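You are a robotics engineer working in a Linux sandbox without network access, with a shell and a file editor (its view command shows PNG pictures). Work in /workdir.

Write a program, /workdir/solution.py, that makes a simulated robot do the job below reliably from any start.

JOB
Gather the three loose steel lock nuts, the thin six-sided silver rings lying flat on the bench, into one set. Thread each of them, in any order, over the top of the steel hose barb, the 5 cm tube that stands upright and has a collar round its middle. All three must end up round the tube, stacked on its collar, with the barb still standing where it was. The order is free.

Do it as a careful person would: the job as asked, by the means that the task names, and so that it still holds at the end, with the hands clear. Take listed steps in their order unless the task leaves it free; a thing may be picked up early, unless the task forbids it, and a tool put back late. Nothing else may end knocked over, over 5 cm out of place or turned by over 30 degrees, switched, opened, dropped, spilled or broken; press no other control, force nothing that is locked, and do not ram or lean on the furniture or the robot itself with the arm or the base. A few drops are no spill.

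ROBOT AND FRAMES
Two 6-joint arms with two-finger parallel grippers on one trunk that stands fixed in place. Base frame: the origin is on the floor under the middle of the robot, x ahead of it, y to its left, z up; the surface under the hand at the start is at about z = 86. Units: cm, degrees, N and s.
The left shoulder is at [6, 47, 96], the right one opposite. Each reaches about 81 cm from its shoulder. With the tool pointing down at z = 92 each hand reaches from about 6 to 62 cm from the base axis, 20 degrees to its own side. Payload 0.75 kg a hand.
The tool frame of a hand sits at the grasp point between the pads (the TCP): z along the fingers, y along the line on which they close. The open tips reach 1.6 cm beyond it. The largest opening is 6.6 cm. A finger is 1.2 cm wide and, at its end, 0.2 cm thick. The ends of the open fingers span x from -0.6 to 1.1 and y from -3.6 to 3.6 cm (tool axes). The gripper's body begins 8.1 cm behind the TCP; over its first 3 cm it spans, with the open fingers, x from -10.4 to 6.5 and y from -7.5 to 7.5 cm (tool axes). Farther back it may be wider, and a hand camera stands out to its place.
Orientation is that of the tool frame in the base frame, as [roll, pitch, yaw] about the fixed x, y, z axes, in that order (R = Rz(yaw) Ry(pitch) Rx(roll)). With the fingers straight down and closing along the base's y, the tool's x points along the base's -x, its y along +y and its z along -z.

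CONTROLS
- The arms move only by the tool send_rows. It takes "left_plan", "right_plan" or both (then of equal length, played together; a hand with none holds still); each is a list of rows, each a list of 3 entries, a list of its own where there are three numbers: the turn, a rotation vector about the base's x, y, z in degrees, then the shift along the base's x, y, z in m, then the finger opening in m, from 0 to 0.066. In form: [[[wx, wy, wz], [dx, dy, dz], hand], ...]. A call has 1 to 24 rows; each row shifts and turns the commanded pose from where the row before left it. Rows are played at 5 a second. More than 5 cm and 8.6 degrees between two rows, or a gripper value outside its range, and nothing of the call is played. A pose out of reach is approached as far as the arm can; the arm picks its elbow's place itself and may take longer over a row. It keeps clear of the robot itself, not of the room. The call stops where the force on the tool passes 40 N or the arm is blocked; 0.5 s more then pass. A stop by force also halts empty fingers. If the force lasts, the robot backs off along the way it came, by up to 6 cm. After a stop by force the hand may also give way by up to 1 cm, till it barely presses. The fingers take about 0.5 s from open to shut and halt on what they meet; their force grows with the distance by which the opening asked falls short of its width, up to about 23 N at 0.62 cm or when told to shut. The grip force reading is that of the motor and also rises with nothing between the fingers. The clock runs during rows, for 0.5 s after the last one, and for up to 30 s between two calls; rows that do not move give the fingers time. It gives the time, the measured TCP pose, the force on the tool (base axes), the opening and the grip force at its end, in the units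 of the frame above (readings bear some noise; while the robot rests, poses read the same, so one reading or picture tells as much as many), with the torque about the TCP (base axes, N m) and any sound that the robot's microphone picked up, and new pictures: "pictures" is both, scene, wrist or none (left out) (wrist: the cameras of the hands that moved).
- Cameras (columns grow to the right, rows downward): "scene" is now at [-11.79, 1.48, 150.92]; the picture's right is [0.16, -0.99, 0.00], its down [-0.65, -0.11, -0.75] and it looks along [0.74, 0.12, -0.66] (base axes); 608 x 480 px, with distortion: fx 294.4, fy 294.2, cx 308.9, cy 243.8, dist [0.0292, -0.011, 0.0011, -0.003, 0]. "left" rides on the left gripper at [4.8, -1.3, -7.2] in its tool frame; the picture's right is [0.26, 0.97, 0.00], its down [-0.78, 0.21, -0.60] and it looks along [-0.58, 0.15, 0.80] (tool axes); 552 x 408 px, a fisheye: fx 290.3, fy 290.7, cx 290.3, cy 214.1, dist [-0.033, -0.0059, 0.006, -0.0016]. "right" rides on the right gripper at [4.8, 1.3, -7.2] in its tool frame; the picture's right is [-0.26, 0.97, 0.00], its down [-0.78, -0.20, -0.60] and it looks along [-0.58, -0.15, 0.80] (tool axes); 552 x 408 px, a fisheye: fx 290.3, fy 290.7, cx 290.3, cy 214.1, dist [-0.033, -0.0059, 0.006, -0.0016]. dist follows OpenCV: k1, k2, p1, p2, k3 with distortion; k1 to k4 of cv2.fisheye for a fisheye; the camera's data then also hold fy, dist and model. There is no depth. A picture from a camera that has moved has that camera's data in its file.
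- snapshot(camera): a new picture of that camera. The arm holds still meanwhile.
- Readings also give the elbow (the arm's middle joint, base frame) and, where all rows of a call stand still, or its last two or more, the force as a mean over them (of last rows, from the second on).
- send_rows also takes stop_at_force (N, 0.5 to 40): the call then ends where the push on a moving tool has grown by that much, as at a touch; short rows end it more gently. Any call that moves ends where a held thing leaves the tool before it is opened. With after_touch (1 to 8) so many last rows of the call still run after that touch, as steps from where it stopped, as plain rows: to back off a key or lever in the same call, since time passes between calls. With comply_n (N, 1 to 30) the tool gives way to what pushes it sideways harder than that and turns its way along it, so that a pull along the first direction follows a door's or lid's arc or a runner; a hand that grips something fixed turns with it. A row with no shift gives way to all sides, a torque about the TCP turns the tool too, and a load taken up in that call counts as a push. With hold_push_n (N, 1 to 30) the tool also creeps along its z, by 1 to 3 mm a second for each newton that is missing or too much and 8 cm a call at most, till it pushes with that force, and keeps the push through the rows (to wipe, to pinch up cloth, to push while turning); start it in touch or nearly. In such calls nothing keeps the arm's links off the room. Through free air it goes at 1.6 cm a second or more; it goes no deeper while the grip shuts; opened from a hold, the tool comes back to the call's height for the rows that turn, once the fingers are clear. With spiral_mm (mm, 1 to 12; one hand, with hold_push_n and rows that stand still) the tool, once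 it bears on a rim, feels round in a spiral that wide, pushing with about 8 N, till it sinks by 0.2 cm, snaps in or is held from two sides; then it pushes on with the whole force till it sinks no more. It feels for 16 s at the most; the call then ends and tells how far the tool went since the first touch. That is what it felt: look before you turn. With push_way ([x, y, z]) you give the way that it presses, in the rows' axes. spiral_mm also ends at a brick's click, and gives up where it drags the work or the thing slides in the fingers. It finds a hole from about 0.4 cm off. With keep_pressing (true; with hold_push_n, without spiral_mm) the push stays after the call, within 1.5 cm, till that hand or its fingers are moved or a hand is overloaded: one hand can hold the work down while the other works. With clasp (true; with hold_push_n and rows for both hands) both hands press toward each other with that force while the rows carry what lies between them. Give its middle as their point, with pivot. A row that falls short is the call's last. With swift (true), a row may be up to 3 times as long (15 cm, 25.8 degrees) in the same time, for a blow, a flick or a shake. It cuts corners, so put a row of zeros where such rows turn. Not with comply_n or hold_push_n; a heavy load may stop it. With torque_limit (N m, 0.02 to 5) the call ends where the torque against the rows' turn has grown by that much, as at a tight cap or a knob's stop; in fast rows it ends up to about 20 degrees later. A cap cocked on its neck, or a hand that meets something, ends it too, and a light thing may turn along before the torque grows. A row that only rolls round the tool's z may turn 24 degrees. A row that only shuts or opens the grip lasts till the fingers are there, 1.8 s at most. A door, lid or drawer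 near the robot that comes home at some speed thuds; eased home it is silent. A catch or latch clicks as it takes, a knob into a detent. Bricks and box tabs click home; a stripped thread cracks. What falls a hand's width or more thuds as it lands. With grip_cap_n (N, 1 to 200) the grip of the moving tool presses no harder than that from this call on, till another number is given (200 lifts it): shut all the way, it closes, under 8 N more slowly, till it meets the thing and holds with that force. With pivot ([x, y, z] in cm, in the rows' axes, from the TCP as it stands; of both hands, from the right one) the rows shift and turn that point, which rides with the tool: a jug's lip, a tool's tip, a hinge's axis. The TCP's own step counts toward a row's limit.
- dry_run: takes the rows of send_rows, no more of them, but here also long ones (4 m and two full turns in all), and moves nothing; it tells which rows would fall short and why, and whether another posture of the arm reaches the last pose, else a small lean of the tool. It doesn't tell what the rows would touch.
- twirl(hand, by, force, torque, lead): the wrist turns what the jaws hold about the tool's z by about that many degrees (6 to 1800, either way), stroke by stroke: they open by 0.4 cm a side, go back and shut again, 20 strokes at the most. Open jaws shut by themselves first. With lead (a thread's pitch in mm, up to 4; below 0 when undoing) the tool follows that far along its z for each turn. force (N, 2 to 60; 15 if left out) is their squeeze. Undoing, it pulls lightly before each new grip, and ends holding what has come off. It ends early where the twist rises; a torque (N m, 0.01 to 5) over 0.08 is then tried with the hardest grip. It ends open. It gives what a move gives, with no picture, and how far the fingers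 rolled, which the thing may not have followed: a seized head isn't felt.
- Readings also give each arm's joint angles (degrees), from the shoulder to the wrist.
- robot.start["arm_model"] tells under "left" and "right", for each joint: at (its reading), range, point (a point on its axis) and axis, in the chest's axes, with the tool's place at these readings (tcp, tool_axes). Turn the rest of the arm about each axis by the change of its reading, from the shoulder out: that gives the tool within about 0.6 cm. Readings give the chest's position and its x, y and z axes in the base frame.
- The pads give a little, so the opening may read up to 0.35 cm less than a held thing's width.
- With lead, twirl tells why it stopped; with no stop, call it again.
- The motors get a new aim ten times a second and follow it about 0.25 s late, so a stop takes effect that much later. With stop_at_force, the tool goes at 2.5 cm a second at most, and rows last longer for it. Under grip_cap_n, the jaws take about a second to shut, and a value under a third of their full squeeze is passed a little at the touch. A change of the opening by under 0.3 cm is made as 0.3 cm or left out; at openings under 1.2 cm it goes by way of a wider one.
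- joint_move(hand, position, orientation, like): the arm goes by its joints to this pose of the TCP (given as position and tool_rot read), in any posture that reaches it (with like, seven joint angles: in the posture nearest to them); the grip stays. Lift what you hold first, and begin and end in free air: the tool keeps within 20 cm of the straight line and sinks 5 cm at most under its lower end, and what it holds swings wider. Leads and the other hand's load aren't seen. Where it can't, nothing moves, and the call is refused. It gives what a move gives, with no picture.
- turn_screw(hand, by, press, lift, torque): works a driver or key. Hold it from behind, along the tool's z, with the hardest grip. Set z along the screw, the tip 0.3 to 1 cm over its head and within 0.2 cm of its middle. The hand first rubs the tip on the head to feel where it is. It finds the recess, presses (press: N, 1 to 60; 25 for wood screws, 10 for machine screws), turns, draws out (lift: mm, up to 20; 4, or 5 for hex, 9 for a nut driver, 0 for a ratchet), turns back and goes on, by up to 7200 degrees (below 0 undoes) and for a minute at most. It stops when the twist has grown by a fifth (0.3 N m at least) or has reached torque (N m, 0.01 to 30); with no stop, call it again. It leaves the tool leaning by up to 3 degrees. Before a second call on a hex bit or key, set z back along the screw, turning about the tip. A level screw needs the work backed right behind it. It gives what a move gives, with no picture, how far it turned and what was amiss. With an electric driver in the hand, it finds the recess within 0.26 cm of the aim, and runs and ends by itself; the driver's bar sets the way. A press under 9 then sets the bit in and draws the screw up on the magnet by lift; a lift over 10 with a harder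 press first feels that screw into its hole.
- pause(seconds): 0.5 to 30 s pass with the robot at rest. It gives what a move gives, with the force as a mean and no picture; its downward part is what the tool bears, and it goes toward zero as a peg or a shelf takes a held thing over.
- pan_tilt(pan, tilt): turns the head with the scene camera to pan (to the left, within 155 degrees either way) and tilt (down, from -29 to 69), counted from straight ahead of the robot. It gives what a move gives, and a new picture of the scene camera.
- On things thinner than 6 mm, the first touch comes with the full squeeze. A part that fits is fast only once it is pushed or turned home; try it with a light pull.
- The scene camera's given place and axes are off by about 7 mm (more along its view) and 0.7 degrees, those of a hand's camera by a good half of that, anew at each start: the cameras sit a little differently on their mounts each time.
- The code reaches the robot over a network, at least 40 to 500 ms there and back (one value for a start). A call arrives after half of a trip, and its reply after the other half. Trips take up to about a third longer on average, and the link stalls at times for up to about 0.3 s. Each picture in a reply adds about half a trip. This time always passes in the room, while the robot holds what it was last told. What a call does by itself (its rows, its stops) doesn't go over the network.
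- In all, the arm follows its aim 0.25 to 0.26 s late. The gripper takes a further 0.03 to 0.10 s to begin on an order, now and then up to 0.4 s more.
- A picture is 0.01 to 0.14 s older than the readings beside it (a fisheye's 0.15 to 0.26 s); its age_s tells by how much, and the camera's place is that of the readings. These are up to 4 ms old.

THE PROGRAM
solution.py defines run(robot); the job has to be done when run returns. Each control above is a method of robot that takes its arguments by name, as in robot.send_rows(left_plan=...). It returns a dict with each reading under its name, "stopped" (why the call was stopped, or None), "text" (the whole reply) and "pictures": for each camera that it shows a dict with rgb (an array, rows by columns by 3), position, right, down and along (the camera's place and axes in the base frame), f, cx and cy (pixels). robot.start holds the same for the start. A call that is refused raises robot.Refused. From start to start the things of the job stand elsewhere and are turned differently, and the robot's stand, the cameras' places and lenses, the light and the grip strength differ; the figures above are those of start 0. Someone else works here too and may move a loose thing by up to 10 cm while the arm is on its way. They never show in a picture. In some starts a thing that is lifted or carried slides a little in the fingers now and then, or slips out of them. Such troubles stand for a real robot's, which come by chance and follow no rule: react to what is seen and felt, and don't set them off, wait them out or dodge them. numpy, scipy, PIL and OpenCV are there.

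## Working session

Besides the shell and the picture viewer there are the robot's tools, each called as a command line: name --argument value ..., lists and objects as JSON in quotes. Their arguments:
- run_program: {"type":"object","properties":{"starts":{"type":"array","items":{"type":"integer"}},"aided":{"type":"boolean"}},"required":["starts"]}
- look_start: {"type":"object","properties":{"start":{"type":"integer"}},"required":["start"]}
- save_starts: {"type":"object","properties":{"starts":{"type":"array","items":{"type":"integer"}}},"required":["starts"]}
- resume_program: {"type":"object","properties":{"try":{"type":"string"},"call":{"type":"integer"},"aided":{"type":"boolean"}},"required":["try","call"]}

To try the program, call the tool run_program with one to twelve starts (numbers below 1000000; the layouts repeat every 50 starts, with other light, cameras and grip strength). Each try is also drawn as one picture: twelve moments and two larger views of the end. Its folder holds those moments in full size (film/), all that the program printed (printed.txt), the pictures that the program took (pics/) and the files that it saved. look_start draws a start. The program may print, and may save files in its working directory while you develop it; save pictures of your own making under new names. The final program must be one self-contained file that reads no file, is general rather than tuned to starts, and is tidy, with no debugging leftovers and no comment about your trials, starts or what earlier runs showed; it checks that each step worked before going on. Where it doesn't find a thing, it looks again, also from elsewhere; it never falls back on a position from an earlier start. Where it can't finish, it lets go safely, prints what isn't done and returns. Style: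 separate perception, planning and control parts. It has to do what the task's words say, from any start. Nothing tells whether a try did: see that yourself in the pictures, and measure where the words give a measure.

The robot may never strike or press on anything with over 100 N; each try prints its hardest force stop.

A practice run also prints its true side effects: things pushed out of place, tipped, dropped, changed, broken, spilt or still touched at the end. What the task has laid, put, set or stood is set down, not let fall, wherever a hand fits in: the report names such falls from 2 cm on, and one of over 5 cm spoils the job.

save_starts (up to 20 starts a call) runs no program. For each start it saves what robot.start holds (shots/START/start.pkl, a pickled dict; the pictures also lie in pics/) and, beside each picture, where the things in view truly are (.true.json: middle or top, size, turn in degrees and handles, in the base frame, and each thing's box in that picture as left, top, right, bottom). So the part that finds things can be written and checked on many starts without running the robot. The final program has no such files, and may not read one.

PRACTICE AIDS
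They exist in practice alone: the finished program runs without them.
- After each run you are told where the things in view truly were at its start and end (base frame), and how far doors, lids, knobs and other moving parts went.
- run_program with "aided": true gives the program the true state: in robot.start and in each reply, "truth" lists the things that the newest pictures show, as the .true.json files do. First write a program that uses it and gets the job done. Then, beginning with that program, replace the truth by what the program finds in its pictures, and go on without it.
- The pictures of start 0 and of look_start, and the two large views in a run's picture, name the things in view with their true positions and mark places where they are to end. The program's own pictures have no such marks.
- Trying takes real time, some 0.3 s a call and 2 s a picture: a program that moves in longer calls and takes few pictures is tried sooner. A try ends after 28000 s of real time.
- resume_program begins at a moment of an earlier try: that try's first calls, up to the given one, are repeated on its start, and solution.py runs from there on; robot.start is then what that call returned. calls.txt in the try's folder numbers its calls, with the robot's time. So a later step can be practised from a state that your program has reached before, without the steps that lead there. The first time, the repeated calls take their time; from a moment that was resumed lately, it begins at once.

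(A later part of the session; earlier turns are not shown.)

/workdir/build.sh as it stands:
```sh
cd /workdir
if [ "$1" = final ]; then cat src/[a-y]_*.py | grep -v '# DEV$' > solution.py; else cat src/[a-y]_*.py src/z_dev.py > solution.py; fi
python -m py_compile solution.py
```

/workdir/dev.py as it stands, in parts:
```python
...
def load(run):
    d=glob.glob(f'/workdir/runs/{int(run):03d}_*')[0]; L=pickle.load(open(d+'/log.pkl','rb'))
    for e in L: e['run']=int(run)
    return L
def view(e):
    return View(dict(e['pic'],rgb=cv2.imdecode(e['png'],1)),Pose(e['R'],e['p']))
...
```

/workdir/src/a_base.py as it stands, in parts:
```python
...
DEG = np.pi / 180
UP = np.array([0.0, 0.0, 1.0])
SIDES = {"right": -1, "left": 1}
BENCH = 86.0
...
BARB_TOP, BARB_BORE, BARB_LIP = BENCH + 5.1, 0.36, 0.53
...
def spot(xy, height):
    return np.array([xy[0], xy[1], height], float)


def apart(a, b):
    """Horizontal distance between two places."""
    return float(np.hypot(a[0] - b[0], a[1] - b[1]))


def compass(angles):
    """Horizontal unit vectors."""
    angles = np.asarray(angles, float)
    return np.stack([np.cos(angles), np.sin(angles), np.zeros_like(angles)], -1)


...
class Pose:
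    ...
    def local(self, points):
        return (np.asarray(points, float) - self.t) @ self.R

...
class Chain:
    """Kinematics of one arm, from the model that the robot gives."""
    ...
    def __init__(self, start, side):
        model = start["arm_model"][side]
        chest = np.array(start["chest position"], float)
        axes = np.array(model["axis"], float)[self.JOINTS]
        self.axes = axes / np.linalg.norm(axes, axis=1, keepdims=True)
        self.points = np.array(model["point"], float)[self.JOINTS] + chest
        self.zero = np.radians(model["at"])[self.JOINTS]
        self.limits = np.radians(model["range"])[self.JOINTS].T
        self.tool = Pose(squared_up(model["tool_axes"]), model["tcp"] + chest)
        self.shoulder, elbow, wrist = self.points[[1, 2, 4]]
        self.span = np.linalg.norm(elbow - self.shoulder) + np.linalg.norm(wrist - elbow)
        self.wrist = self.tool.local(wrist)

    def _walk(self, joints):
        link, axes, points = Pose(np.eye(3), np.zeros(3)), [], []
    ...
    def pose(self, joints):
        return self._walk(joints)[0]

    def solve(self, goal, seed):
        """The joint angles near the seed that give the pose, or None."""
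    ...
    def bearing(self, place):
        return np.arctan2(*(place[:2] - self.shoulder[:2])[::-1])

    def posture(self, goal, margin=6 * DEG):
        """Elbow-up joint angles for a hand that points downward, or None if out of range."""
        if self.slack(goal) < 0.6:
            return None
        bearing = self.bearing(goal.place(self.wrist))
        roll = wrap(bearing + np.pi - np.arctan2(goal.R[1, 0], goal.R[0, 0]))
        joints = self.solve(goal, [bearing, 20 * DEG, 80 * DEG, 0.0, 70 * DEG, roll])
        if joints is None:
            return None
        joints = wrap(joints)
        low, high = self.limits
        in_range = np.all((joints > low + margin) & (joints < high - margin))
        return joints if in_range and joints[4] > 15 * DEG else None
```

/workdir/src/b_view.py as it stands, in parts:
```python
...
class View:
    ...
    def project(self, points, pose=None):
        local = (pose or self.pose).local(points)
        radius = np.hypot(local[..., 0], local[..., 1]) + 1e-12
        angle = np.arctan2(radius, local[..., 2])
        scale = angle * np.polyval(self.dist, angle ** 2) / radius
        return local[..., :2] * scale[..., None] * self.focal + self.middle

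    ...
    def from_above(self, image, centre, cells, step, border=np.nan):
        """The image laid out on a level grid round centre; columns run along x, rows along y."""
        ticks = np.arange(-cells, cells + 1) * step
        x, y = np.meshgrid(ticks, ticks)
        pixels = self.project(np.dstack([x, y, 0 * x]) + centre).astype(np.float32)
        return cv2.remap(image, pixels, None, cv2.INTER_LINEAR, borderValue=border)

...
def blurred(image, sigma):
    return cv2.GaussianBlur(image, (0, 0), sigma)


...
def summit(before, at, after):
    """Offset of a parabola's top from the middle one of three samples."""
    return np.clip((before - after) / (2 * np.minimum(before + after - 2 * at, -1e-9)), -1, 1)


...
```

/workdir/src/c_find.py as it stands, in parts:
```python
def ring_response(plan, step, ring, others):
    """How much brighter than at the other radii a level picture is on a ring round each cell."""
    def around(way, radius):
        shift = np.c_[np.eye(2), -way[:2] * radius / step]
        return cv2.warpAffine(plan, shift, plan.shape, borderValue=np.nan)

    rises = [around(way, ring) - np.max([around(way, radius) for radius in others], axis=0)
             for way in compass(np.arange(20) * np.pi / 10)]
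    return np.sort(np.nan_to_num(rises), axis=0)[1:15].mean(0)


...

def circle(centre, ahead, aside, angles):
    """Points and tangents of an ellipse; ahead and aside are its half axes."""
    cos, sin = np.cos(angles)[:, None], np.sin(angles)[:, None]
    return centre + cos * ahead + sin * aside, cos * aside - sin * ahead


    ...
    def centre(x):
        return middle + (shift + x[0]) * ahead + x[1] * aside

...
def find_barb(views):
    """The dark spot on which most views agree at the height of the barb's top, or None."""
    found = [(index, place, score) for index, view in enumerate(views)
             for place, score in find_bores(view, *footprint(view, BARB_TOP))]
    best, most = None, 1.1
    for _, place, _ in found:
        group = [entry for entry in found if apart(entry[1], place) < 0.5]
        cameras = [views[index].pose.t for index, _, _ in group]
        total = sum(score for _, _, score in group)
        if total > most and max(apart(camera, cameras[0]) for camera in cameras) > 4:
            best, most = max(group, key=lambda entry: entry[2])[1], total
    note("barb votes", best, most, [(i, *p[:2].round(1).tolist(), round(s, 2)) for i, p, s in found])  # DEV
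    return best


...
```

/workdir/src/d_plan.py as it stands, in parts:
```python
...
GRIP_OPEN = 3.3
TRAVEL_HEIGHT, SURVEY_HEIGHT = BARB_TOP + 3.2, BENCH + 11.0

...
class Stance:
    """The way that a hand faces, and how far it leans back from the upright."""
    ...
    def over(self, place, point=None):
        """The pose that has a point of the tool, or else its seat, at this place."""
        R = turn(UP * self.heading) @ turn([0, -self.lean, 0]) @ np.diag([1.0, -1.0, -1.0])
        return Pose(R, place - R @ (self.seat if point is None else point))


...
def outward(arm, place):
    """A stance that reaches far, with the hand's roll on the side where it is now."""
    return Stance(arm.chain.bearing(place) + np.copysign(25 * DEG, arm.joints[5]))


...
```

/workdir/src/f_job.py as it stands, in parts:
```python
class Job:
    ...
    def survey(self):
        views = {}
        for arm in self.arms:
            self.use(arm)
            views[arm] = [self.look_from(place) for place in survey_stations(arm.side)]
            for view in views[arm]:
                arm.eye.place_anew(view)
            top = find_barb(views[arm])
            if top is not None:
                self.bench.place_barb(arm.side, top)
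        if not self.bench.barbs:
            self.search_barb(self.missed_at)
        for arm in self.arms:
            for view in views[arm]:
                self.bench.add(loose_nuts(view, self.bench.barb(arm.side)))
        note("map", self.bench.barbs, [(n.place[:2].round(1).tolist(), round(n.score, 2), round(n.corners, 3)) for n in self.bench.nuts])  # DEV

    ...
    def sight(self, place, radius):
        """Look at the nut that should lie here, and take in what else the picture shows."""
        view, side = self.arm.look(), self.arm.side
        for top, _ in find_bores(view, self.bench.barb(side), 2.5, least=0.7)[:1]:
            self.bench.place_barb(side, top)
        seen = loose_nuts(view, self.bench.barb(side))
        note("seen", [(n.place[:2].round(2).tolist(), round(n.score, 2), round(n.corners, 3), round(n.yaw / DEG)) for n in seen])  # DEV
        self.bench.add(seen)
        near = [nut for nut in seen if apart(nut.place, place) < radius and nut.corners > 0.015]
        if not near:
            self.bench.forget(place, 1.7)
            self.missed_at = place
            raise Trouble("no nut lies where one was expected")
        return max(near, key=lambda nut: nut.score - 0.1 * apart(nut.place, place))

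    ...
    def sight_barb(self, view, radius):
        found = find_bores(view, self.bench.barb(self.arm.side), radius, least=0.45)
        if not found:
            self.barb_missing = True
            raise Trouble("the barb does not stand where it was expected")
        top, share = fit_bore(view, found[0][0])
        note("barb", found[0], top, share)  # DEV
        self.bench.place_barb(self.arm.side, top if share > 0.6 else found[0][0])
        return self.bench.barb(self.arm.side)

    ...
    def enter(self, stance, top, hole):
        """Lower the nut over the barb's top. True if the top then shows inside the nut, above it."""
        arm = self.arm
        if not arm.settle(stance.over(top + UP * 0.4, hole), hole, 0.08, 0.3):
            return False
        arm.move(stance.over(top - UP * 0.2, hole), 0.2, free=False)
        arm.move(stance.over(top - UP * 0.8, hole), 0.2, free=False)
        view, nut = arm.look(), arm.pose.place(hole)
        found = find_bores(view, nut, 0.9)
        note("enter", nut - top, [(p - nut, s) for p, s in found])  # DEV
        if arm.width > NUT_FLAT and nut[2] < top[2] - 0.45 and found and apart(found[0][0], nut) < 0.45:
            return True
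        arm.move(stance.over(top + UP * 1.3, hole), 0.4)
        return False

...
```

View /workdir/v/a.png

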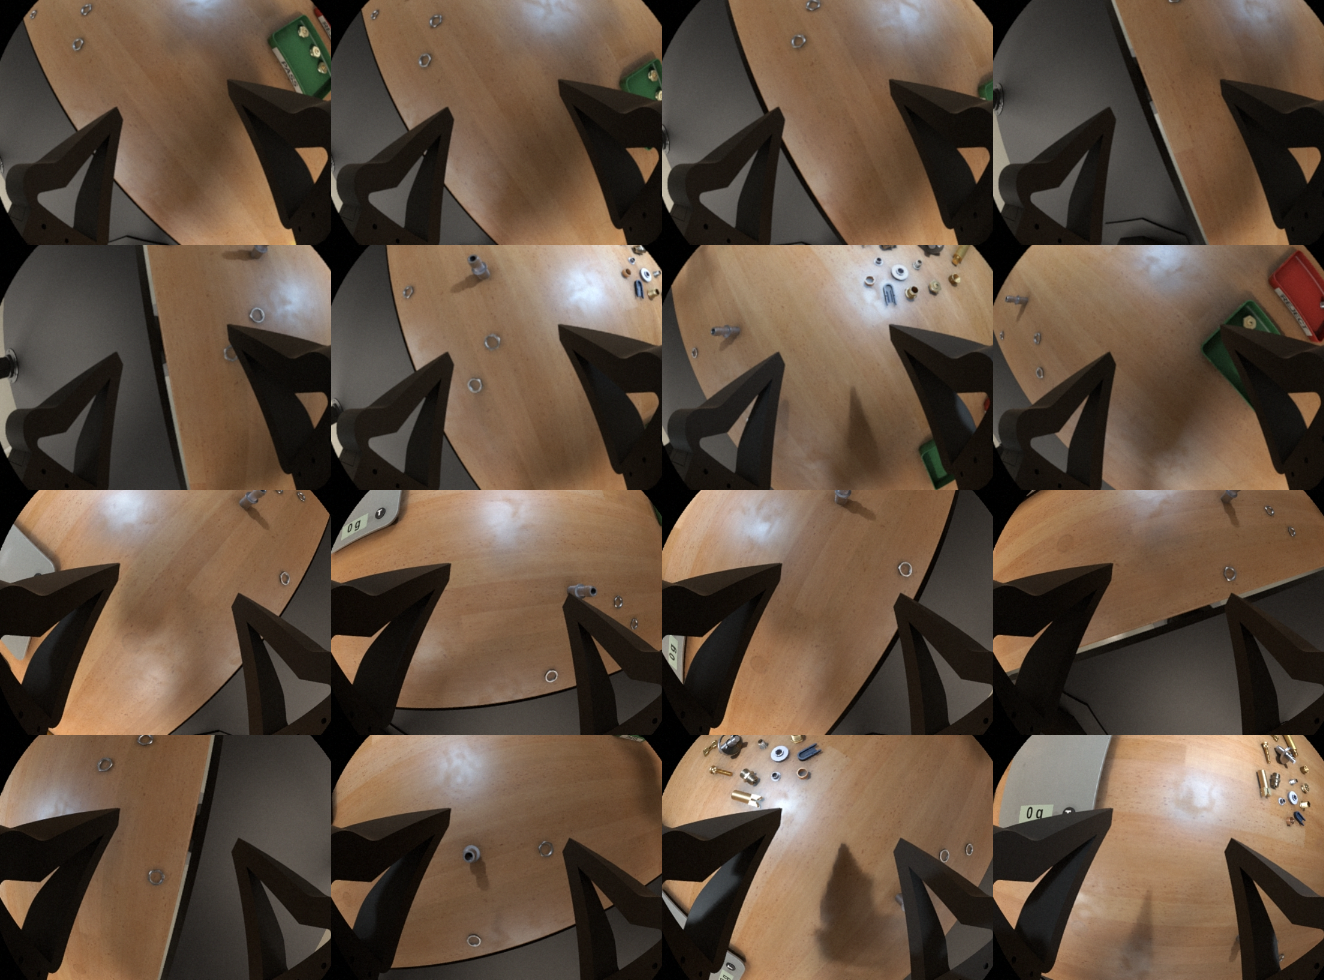

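```bash
cd /workdir; python - <<'E'
s=open('/workdir/src/a_base.py').read()
s=s.replace('''        self.wrist = self.tool.local(wrist)
''','''        self.wrist = self.tool.local(wrist)
        self.sense = np.sign(self.axes[0] @ UP)
''')
s=s.replace('''self.solve(goal, [bearing, 20 * DEG, 80 * DEG, 0.0, 70 * DEG, roll])''','''self.solve(goal, [self.sense * bearing, 20 * DEG, 80 * DEG, 0.0, 70 * DEG, self.sense * roll])''')
open('/workdir/src/a_base.py','w').write(s)
s=open('/workdir/src/d_plan.py').read()
s=s.replace('np.copysign(25 * DEG, arm.joints[5])','np.copysign(25 * DEG, arm.chain.sense * arm.joints[5])').replace('BENCH + 11.0','BENCH + 13.0')
open('/workdir/src/d_plan.py','w').write(s)
E
cat > t5.py <<'E'
from dev import *
st=pickle.load(open('shots/0/start.pkl','rb'))
for side in SIDES:
    c=Chain(st,side); print(c.sense, c.axes.round(2).tolist())
    for p in ([35,0,90.],[23,10*SIDES[side],86.],[25,35*SIDES[side],86.],[50,0,86]):
      p=np.array(p,float)
      for lean in (27,13,0):
        print(side,p,lean,' '.join(f"{sw}:"+('-' if (j:=c.posture(Stance(c.bearing(p)+sw*DEG,lean*DEG).over(p))) is None else f"{j[5]/DEG:.0f}") for sw in (-150,-120,-90,-60,-30,-15,-8,0,8,15,30,60,90,120,150,180)))
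E
python t5.py
cat > t6.py <<'E'
from dev import *
def resp(plan, step, ring, others, lo, hi):
    def around(way, radius):
        shift = np.c_[np.eye(2), -way[:2] * radius / step]
        return cv2.warpAffine(plan, shift, plan.shape, borderValue=np.nan)
    rises = [np.max([around(way, r) for r in ring],0) - np.max([around(way, radius) for radius in others], axis=0) for way in compass(np.arange(20) * np.pi / 10)]
    return np.sort(np.nan_to_num(rises), axis=0)
for run in map(int,sys.argv[1:]):
  L=load(run); B=[t['centre'] for e in L for t in e['truth'] if 'barb' in t['name']][0]
  for k,e in enumerate(L):
    v=view(e); c=spot(v.pose.t,BARB_TOP); h=v.pose.t[2]-BARB_TOP; step=h/290; cells=260
    S=resp(v.from_above(blurred(v.light,.7),c,cells,step),step,(.46,.55),(.15,),0,0)
    y,x=np.mgrid[-cells:cells+1,-cells:cells+1]*step; near=np.hypot(x+c[0]-B[0],y+c[1]-B[1])<2.2
    u=v.project(spot(B,BARB_TOP)); out=f"{run} {k:2d} {e['who']:9s} ang {np.degrees(np.arctan(apart(B,c)/h)):3.0f} px {u.round()}"
    for lo,hi in((1,15),(1,6),(0,3)):
        R=S[lo:hi].mean(0); out+=f" | {R[near].max(initial=0):.2f} {R[~near].max():.2f}"
    print(out)
E
python t6.py 11; sh build.sh
```

```text
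1.0 [[0.0, 0.0, 1.0], [-0.8, 0.6, 0.0], [-0.8, 0.6, 0.0], [0.6, 0.8, 0.01], [-0.8, 0.6, 0.0], [-0.01, -0.01, -1.0]]
right [35.  0. 90.] 27 -150:- -120:- -90:-79 -60:-101 -30:-133 -15:-155 -8:-166 0:- 8:166 15:155 30:133 60:101 90:79 120:- 150:- 180:-
right [35.  0. 90.] 13 -150:- -120:-57 -90:-84 -60:-113 -30:-145 -15:-162 -8:- 0:- 8:- 15:162 30:145 60:113 90:84 120:57 150:- 180:-
right [35.  0. 90.] 0 -150:-30 -120:-60 -90:-90 -60:-120 -30:-150 -15:-165 -8:- 0:- 8:- 15:165 30:150 60:120 90:90 120:60 150:30 180:-0
right [ 23. -10.  86.] 27 -150:-22 -120:-43 -90:-63 -60:-84 -30:-116 -15:-142 -8:-159 0:- 8:159 15:142 30:116 60:84 90:63 120:43 150:22 180:-0
right [ 23. -10.  86.] 13 -150:-25 -120:-50 -90:-76 -60:-105 -30:-139 -15:-159 -8:-169 0:- 8:169 15:159 30:139 60:105 90:76 120:49 150:25 180:-0
right [ 23. -10.  86.] 0 -150:-30 -120:-60 -90:-90 -60:-120 -30:-150 -15:-165 -8:- 0:- 8:- 15:165 30:150 60:120 90:89 120:59 150:30 180:-0
right [ 25. -35.  86.] 27 -150:-16 -120:-32 -90:-49 -60:-69 -30:-102 -15:-132 -8:-153 0:- 8:153 15:132 30:102 60:69 90:49 120:32 150:16 180:-0
right [ 25. -35.  86.] 13 -150:-21 -120:-43 -90:-67 -60:-96 -30:-133 -15:-156 -8:-167 0:- 8:167 15:156 30:133 60:96 90:67 120:43 150:21 180:-0
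right [ 25. -35.  86.] 0 -150:-30 -120:-59 -90:-89 -60:-119 -30:-150 -15:-165 -8:- 0:- 8:- 15:165 30:149 60:119 90:89 120:59 150:29 180:-0
right [50.  0. 86.] 27 -150:- -120:- -90:- -60:- -30:-138 -15:-158 -8:-168 0:- 8:168 15:158 30:138 60:- 90:- 120:- 150:- 180:-
right [50.  0. 86.] 13 -150:- -120:- -90:- -60:- -30:- -15:- -8:- 0:- 8:- 15:- 30:- 60:- 90:- 120:- 150:- 180:-
right [50.  0. 86.] 0 -150:- -120:- -90:- -60:- -30:- -15:- -8:- 0:- 8:- 15:- 30:- 60:- 90:- 120:- 150:- 180:-
-1.0 [[0.0, 0.0, -1.0], [0.78, 0.63, 0.0], [0.78, 0.63, 0.0], [-0.62, 0.78, -0.07], [0.78, 0.63, 0.0], [0.01, -0.01, 1.0]]
left [35.  0. 90.] 27 -150:- -120:- -90:79 -60:101 -30:133 -15:155 -8:166 0:- 8:-166 15:-155 30:-133 60:-101 90:-79 120:- 150:- 180:-
left [35.  0. 90.] 13 -150:- -120:57 -90:84 -60:113 -30:145 -15:162 -8:- 0:- 8:- 15:-162 30:-145 60:-113 90:-84 120:-57 150:- 180:-
left [35.  0. 90.] 0 -150:30 -120:60 -90:90 -60:120 -30:150 -15:165 -8:- 0:- 8:- 15:-165 30:-150 60:-120 90:-90 120:-60 150:-30 180:-0
left [23. 10. 86.] 27 -150:22 -120:43 -90:63 -60:84 -30:116 -15:142 -8:159 0:- 8:-159 15:-142 30:-116 60:-84 90:-63 120:-43 150:-22 180:-0
left [23. 10. 86.] 13 -150:25 -120:50 -90:76 -60:105 -30:139 -15:159 -8:169 0:- 8:-169 15:-159 30:-139 60:-105 90:-76 120:-50 150:-25 180:-0
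left [23. 10. 86.] 0 -150:30 -120:59 -90:89 -60:119 -30:150 -15:165 -8:- 0:- 8:- 15:-165 30:-150 60:-120 90:-90 120:-60 150:-30 180:-0
left [25. 35. 86.] 27 -150:16 -120:32 -90:49 -60:69 -30:102 -15:132 -8:153 0:- 8:-153 15:-132 30:-102 60:-69 90:-49 120:-32 150:-16 180:-0
left [25. 35. 86.] 13 -150:21 -120:43 -90:67 -60:96 -30:133 -15:156 -8:167 0:- 8:-167 15:-156 30:-133 60:-96 90:-67 120:-43 150:-21 180:-0
left [25. 35. 86.] 0 -150:29 -120:59 -90:89 -60:119 -30:149 -15:165 -8:- 0:- 8:- 15:-165 30:-150 60:-119 90:-89 120:-59 150:-30 180:-0
left [50.  0. 86.] 27 -150:- -120:- -90:- -60:- -30:138 -15:158 -8:168 0:- 8:-168 15:-158 30:-138 60:- 90:- 120:- 150:- 180:-
left [50.  0. 86.] 13 -150:- -120:- -90:- -60:- -30:- -15:- -8:- 0:- 8:- 15:- 30:- 60:- 90:- 120:- 150:- 180:-
left [50.  0. 86.] 0 -150:- -120:- -90:- -60:- -30:- -15:- -8:- 0:- 8:- 15:- 30:- 60:- 90:- 120:- 150:- 180:-
11  0 look_from ang  61 px [111. -46.] | 0.00 0.77 | 0.00 0.59 | 0.00 0.35
11  1 look_from ang  57 px [129. -54.] | 0.00 0.63 | 0.00 0.47 | 0.00 0.27
11  2 look_from ang  56 px [213. -86.] | 0.00 1.05 | 0.00 0.62 | 0.00 0.22
11  3 look_from ang  61 px [ 301. -125.] | 0.00 0.71 | 0.00 0.56 | 0.00 0.35
11  4 look_from ang  44 px [435. -21.] | 0.09 0.60 | 0.00 0.31 | 0.00 0.20
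11  5 look_from ang  34 px [224.  19.] | 1.56 0.74 | 1.41 0.57 | 1.38 0.35
11  6 look_from ang  49 px [ 79. 142.] | 0.64 1.60 | 0.47 1.56 | 0.42 1.52
11  7 look_from ang  64 px [19. 91.] | 0.00 0.60 | 0.00 0.30 | 0.00 0.24
11  8 look_from ang  47 px [425.   0.] | 0.00 0.91 | 0.00 0.71 | 0.00 0.41
11  9 look_from ang  38 px [448. 157.] | 1.56 1.09 | 1.44 0.75 | 1.39 0.49
11 10 look_from ang  37 px [299. -14.] | 0.15 0.94 | 0.05 0.45 | 0.02 0.25
11 11 look_from ang  51 px [421. -27.] | 0.00 0.70 | 0.00 0.47 | 0.00 0.24
11 12 look_from ang  34 px [ 86. 164.] | 0.30 0.63 | 0.09 0.43 | 0.05 0.35
11 13 look_from ang   7 px [243. 194.] | 1.64 1.07 | 1.47 0.76 | 1.36 0.41
11 14 look_from ang  43 px [429. 288.] | 0.35 1.17 | 0.11 1.05 | 0.03 0.97
11 15 look_from ang  54 px [446. 356.] | 0.00 0.77 | 0.00 0.43 | 0.00 0.25
11 16 look_from ang  29 px [290. 302.] | 1.54 0.89 | 1.35 0.65 | 1.21 0.32
11 17 look_from ang  33 px [101. 106.] | 1.97 0.73 | 1.88 0.37 | 1.84 0.27
11 18 look_from ang  49 px [407. 355.] | 0.01 1.57 | 0.00 1.54 | 0.00 1.51
11 19 look_from ang  54 px [136. -22.] | 0.00 0.65 | 0.00 0.43 | 0.00 0.35
11 20 look_from ang  31 px [414.  98.] | 1.68 0.83 | 1.41 0.39 | 1.31 0.22
11 21 look_from ang  54 px [ 306. -102.] | 0.00 0.60 | 0.00 0.39 | 0.00 0.29
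11 22 look_from ang  32 px [186.  20.] | 1.80 0.63 | 1.70 0.40 | 1.65 0.29
11 23 sight     ang  43 px [74. 51.] | 0.21 0.62 | 0.10 0.38 | 0.08 0.30
11 24 sight     ang  39 px [498. 249.] | 1.53 0.63 | 1.18 0.31 | 0.95 0.26
11 25 sight     ang  59 px [419. 367.] | 0.00 0.70 | 0.00 0.40 | 0.00 0.30
11 26 sight     ang  65 px [421. 401.] | 0.00 0.81 | 0.00 0.46 | 0.00 0.39
11 27 sight     ang  53 px [559. 186.] | 0.00 1.00 | 0.00 0.36 | 0.00 0.28
11 28 sight     ang  46 px [301. -60.] | 0.00 0.72 | 0.00 0.40 | 0.00 0.31
11 29 sight     ang  58 px [ 338. -116.] | 0.00 1.14 | 0.00 0.91 | 0.00 0.57
11 30 sight     ang  66 px [ 334. -149.] | 0.00 0.67 | 0.00 0.54 | 0.00 0.48
11 31 thread    ang  20 px [258.  83.] | 1.60 0.57 | 1.54 0.45 | 1.49 0.31
11 32 thread    ang  18 px [255. 101.] | 1.43 0.56 | 1.35 0.46 | 1.33 0.36
11 33 thread    ang  10 px [272. 166.] | 1.35 0.47 | 1.13 0.29 | 1.08 0.24
11 34 enter     ang  12 px [262. 170.] | 1.34 0.47 | 1.10 0.21 | 0.95 0.17
11 35 seat      ang  14 px [254. 174.] | 1.22 0.55 | 0.99 0.30 | 0.92 0.23
11 36 seat      ang  19 px [261.  85.] | 1.63 0.73 | 1.59 0.48 | 1.56 0.28
11 37 sight     ang  32 px [375.  11.] | 1.57 0.95 | 1.51 0.72 | 1.48 0.39
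11 38 sight     ang  45 px [399. -42.] | 0.04 0.61 | 0.00 0.46 | 0.00 0.31
11 39 sight     ang  54 px [412. -79.] | 0.00 0.65 | 0.00 0.48 | 0.00 0.44
11 40 thread    ang  20 px [264.  81.] | 1.41 0.54 | 1.32 0.36 | 1.29 0.21
11 41 thread    ang  17 px [266.  98.] | 1.48 0.62 | 1.43 0.34 | 1.40 0.19
11 42 thread    ang  10 px [272. 161.] | 1.40 0.62 | 1.05 0.40 | 0.96 0.20
11 43 enter     ang  12 px [261. 164.] | 1.28 0.58 | 1.03 0.32 | 0.87 0.18
11 44 seat      ang  13 px [257. 165.] | 1.07 0.59 | 0.90 0.20 | 0.84 0.09
11 45 seat      ang  20 px [262.  83.] | 1.56 0.73 | 1.47 0.56 | 1.45 0.45
11 46 sight     ang  28 px [399.  46.] | 1.88 1.13 | 1.81 0.73 | 1.78 0.41
11 47 sight     ang  30 px [471. 161.] | 0.23 0.61 | 0.07 0.35 | 0.04 0.26
11 48 sight     ang  44 px [538. 177.] | 0.28 0.94 | 0.03 0.51 | 0.02 0.39
11 49 sight     ang  53 px [580. 180.] | 0.06 1.17 | 0.00 0.61 | 0.00 0.46
11 50 thread    ang  20 px [263.  81.] | 1.53 0.54 | 1.45 0.33 | 1.41 0.20
11 51 thread    ang  17 px [264.  99.] | 1.46 0.67 | 1.38 0.42 | 1.34 0.17
11 52 thread    ang  10 px [275. 161.] | 1.37 0.63 | 0.99 0.39 | 0.92 0.27
11 53 enter     ang  12 px [264. 163.] | 1.29 0.60 | 0.98 0.35 | 0.84 0.21
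11 54 seat      ang  13 px [259. 160.] | 1.10 0.56 | 0.91 0.33 | 0.81 0.17
11 55 seat      ang  20 px [264.  81.] | 1.60 0.75 | 1.50 0.61 | 1.46 0.49
```

```bash
cd /workdir; python - <<'E'
s=open('/workdir/src/c_find.py').read()
a=s.index('def ring_response'); b=s.index('def circle')
s=s[:a]+'''def ring_response(plan, step, bright, dark, ranks):
    """By how much a level picture is brighter at some radii round each cell than at others.

    Twenty directions are ranked, weakest first, and those of the given ranks count.
    """
    def brightest(way, radii):
        return np.max([cv2.warpAffine(plan, np.c_[np.eye(2), -way[:2] * radius / step], plan.shape,
                                      borderValue=np.nan) for radius in radii], axis=0)

    rises = [brightest(way, bright) - brightest(way, dark) for way in compass(np.arange(20) * np.pi / 10)]
    return np.sort(np.nan_to_num(rises), axis=0)[ranks].mean(0)


def find_rings(view, image, centre, extent, pattern, least):
    """Places and scores of the rings on the level of centre within extent of it, best first."""
    step = (view.pose.t[2] - centre[2]) / view.focal[0]
    cells = int((extent + 1.5) / step)
    response = ring_response(view.from_above(image, centre, cells, step), step, *pattern)
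    size = 2 * int(1.2 / step) + 1
    tops = (response >= cv2.dilate(response, np.ones((size, size), np.uint8))) & (response > least)
    found = []
    for row, column in np.argwhere(tops[1:-1, 1:-1]) + 1:
        fine = summit(*response[row, column - 1:column + 2]), summit(*response[row - 1:row + 2, column])
        place = centre + spot((np.array([column, row]) + fine - cells) * step, 0)
        if apart(place, centre) < extent:
            found.append((place, float(response[row, column])))
    return sorted(found, key=lambda entry: -entry[1])


def find_nuts(view, near, extent):
    """Steel rings of a nut's size that lie on the bench."""
    return find_rings(view, view.steel, spot(near, BENCH + 0.3), extent, ([0.85], [0.4, 1.3], slice(1, 15)), 0.05)


def find_bores(view, near, extent, least=0.55):
    """Dark round spots at the height of the barb's top."""
    pattern = [0.46, 0.55], [0.15], slice(0, 4)
    return find_rings(view, blurred(view.light, 0.7), spot(near, BARB_TOP), extent, pattern, least)


'''+s[b:]
s=s.replace('for camera in cameras) > 4:','for camera in cameras) > 4.5:')
open('/workdir/src/c_find.py','w').write(s)
s=open('/workdir/src/f_job.py').read()
s=s.replace('2.5, least=0.7)','2.5, least=0.6)').replace('radius, least=0.45)','radius, least=0.4)').replace('find_bores(view, nut, 0.9)','find_bores(view, nut, 0.9, least=0.2)')
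s=s.replace('round(n.corners, 3)','round(float(n.corners), 3)')
open('/workdir/src/f_job.py','w').write(s)
E
sh build.sh
```

```text
(no output)
```

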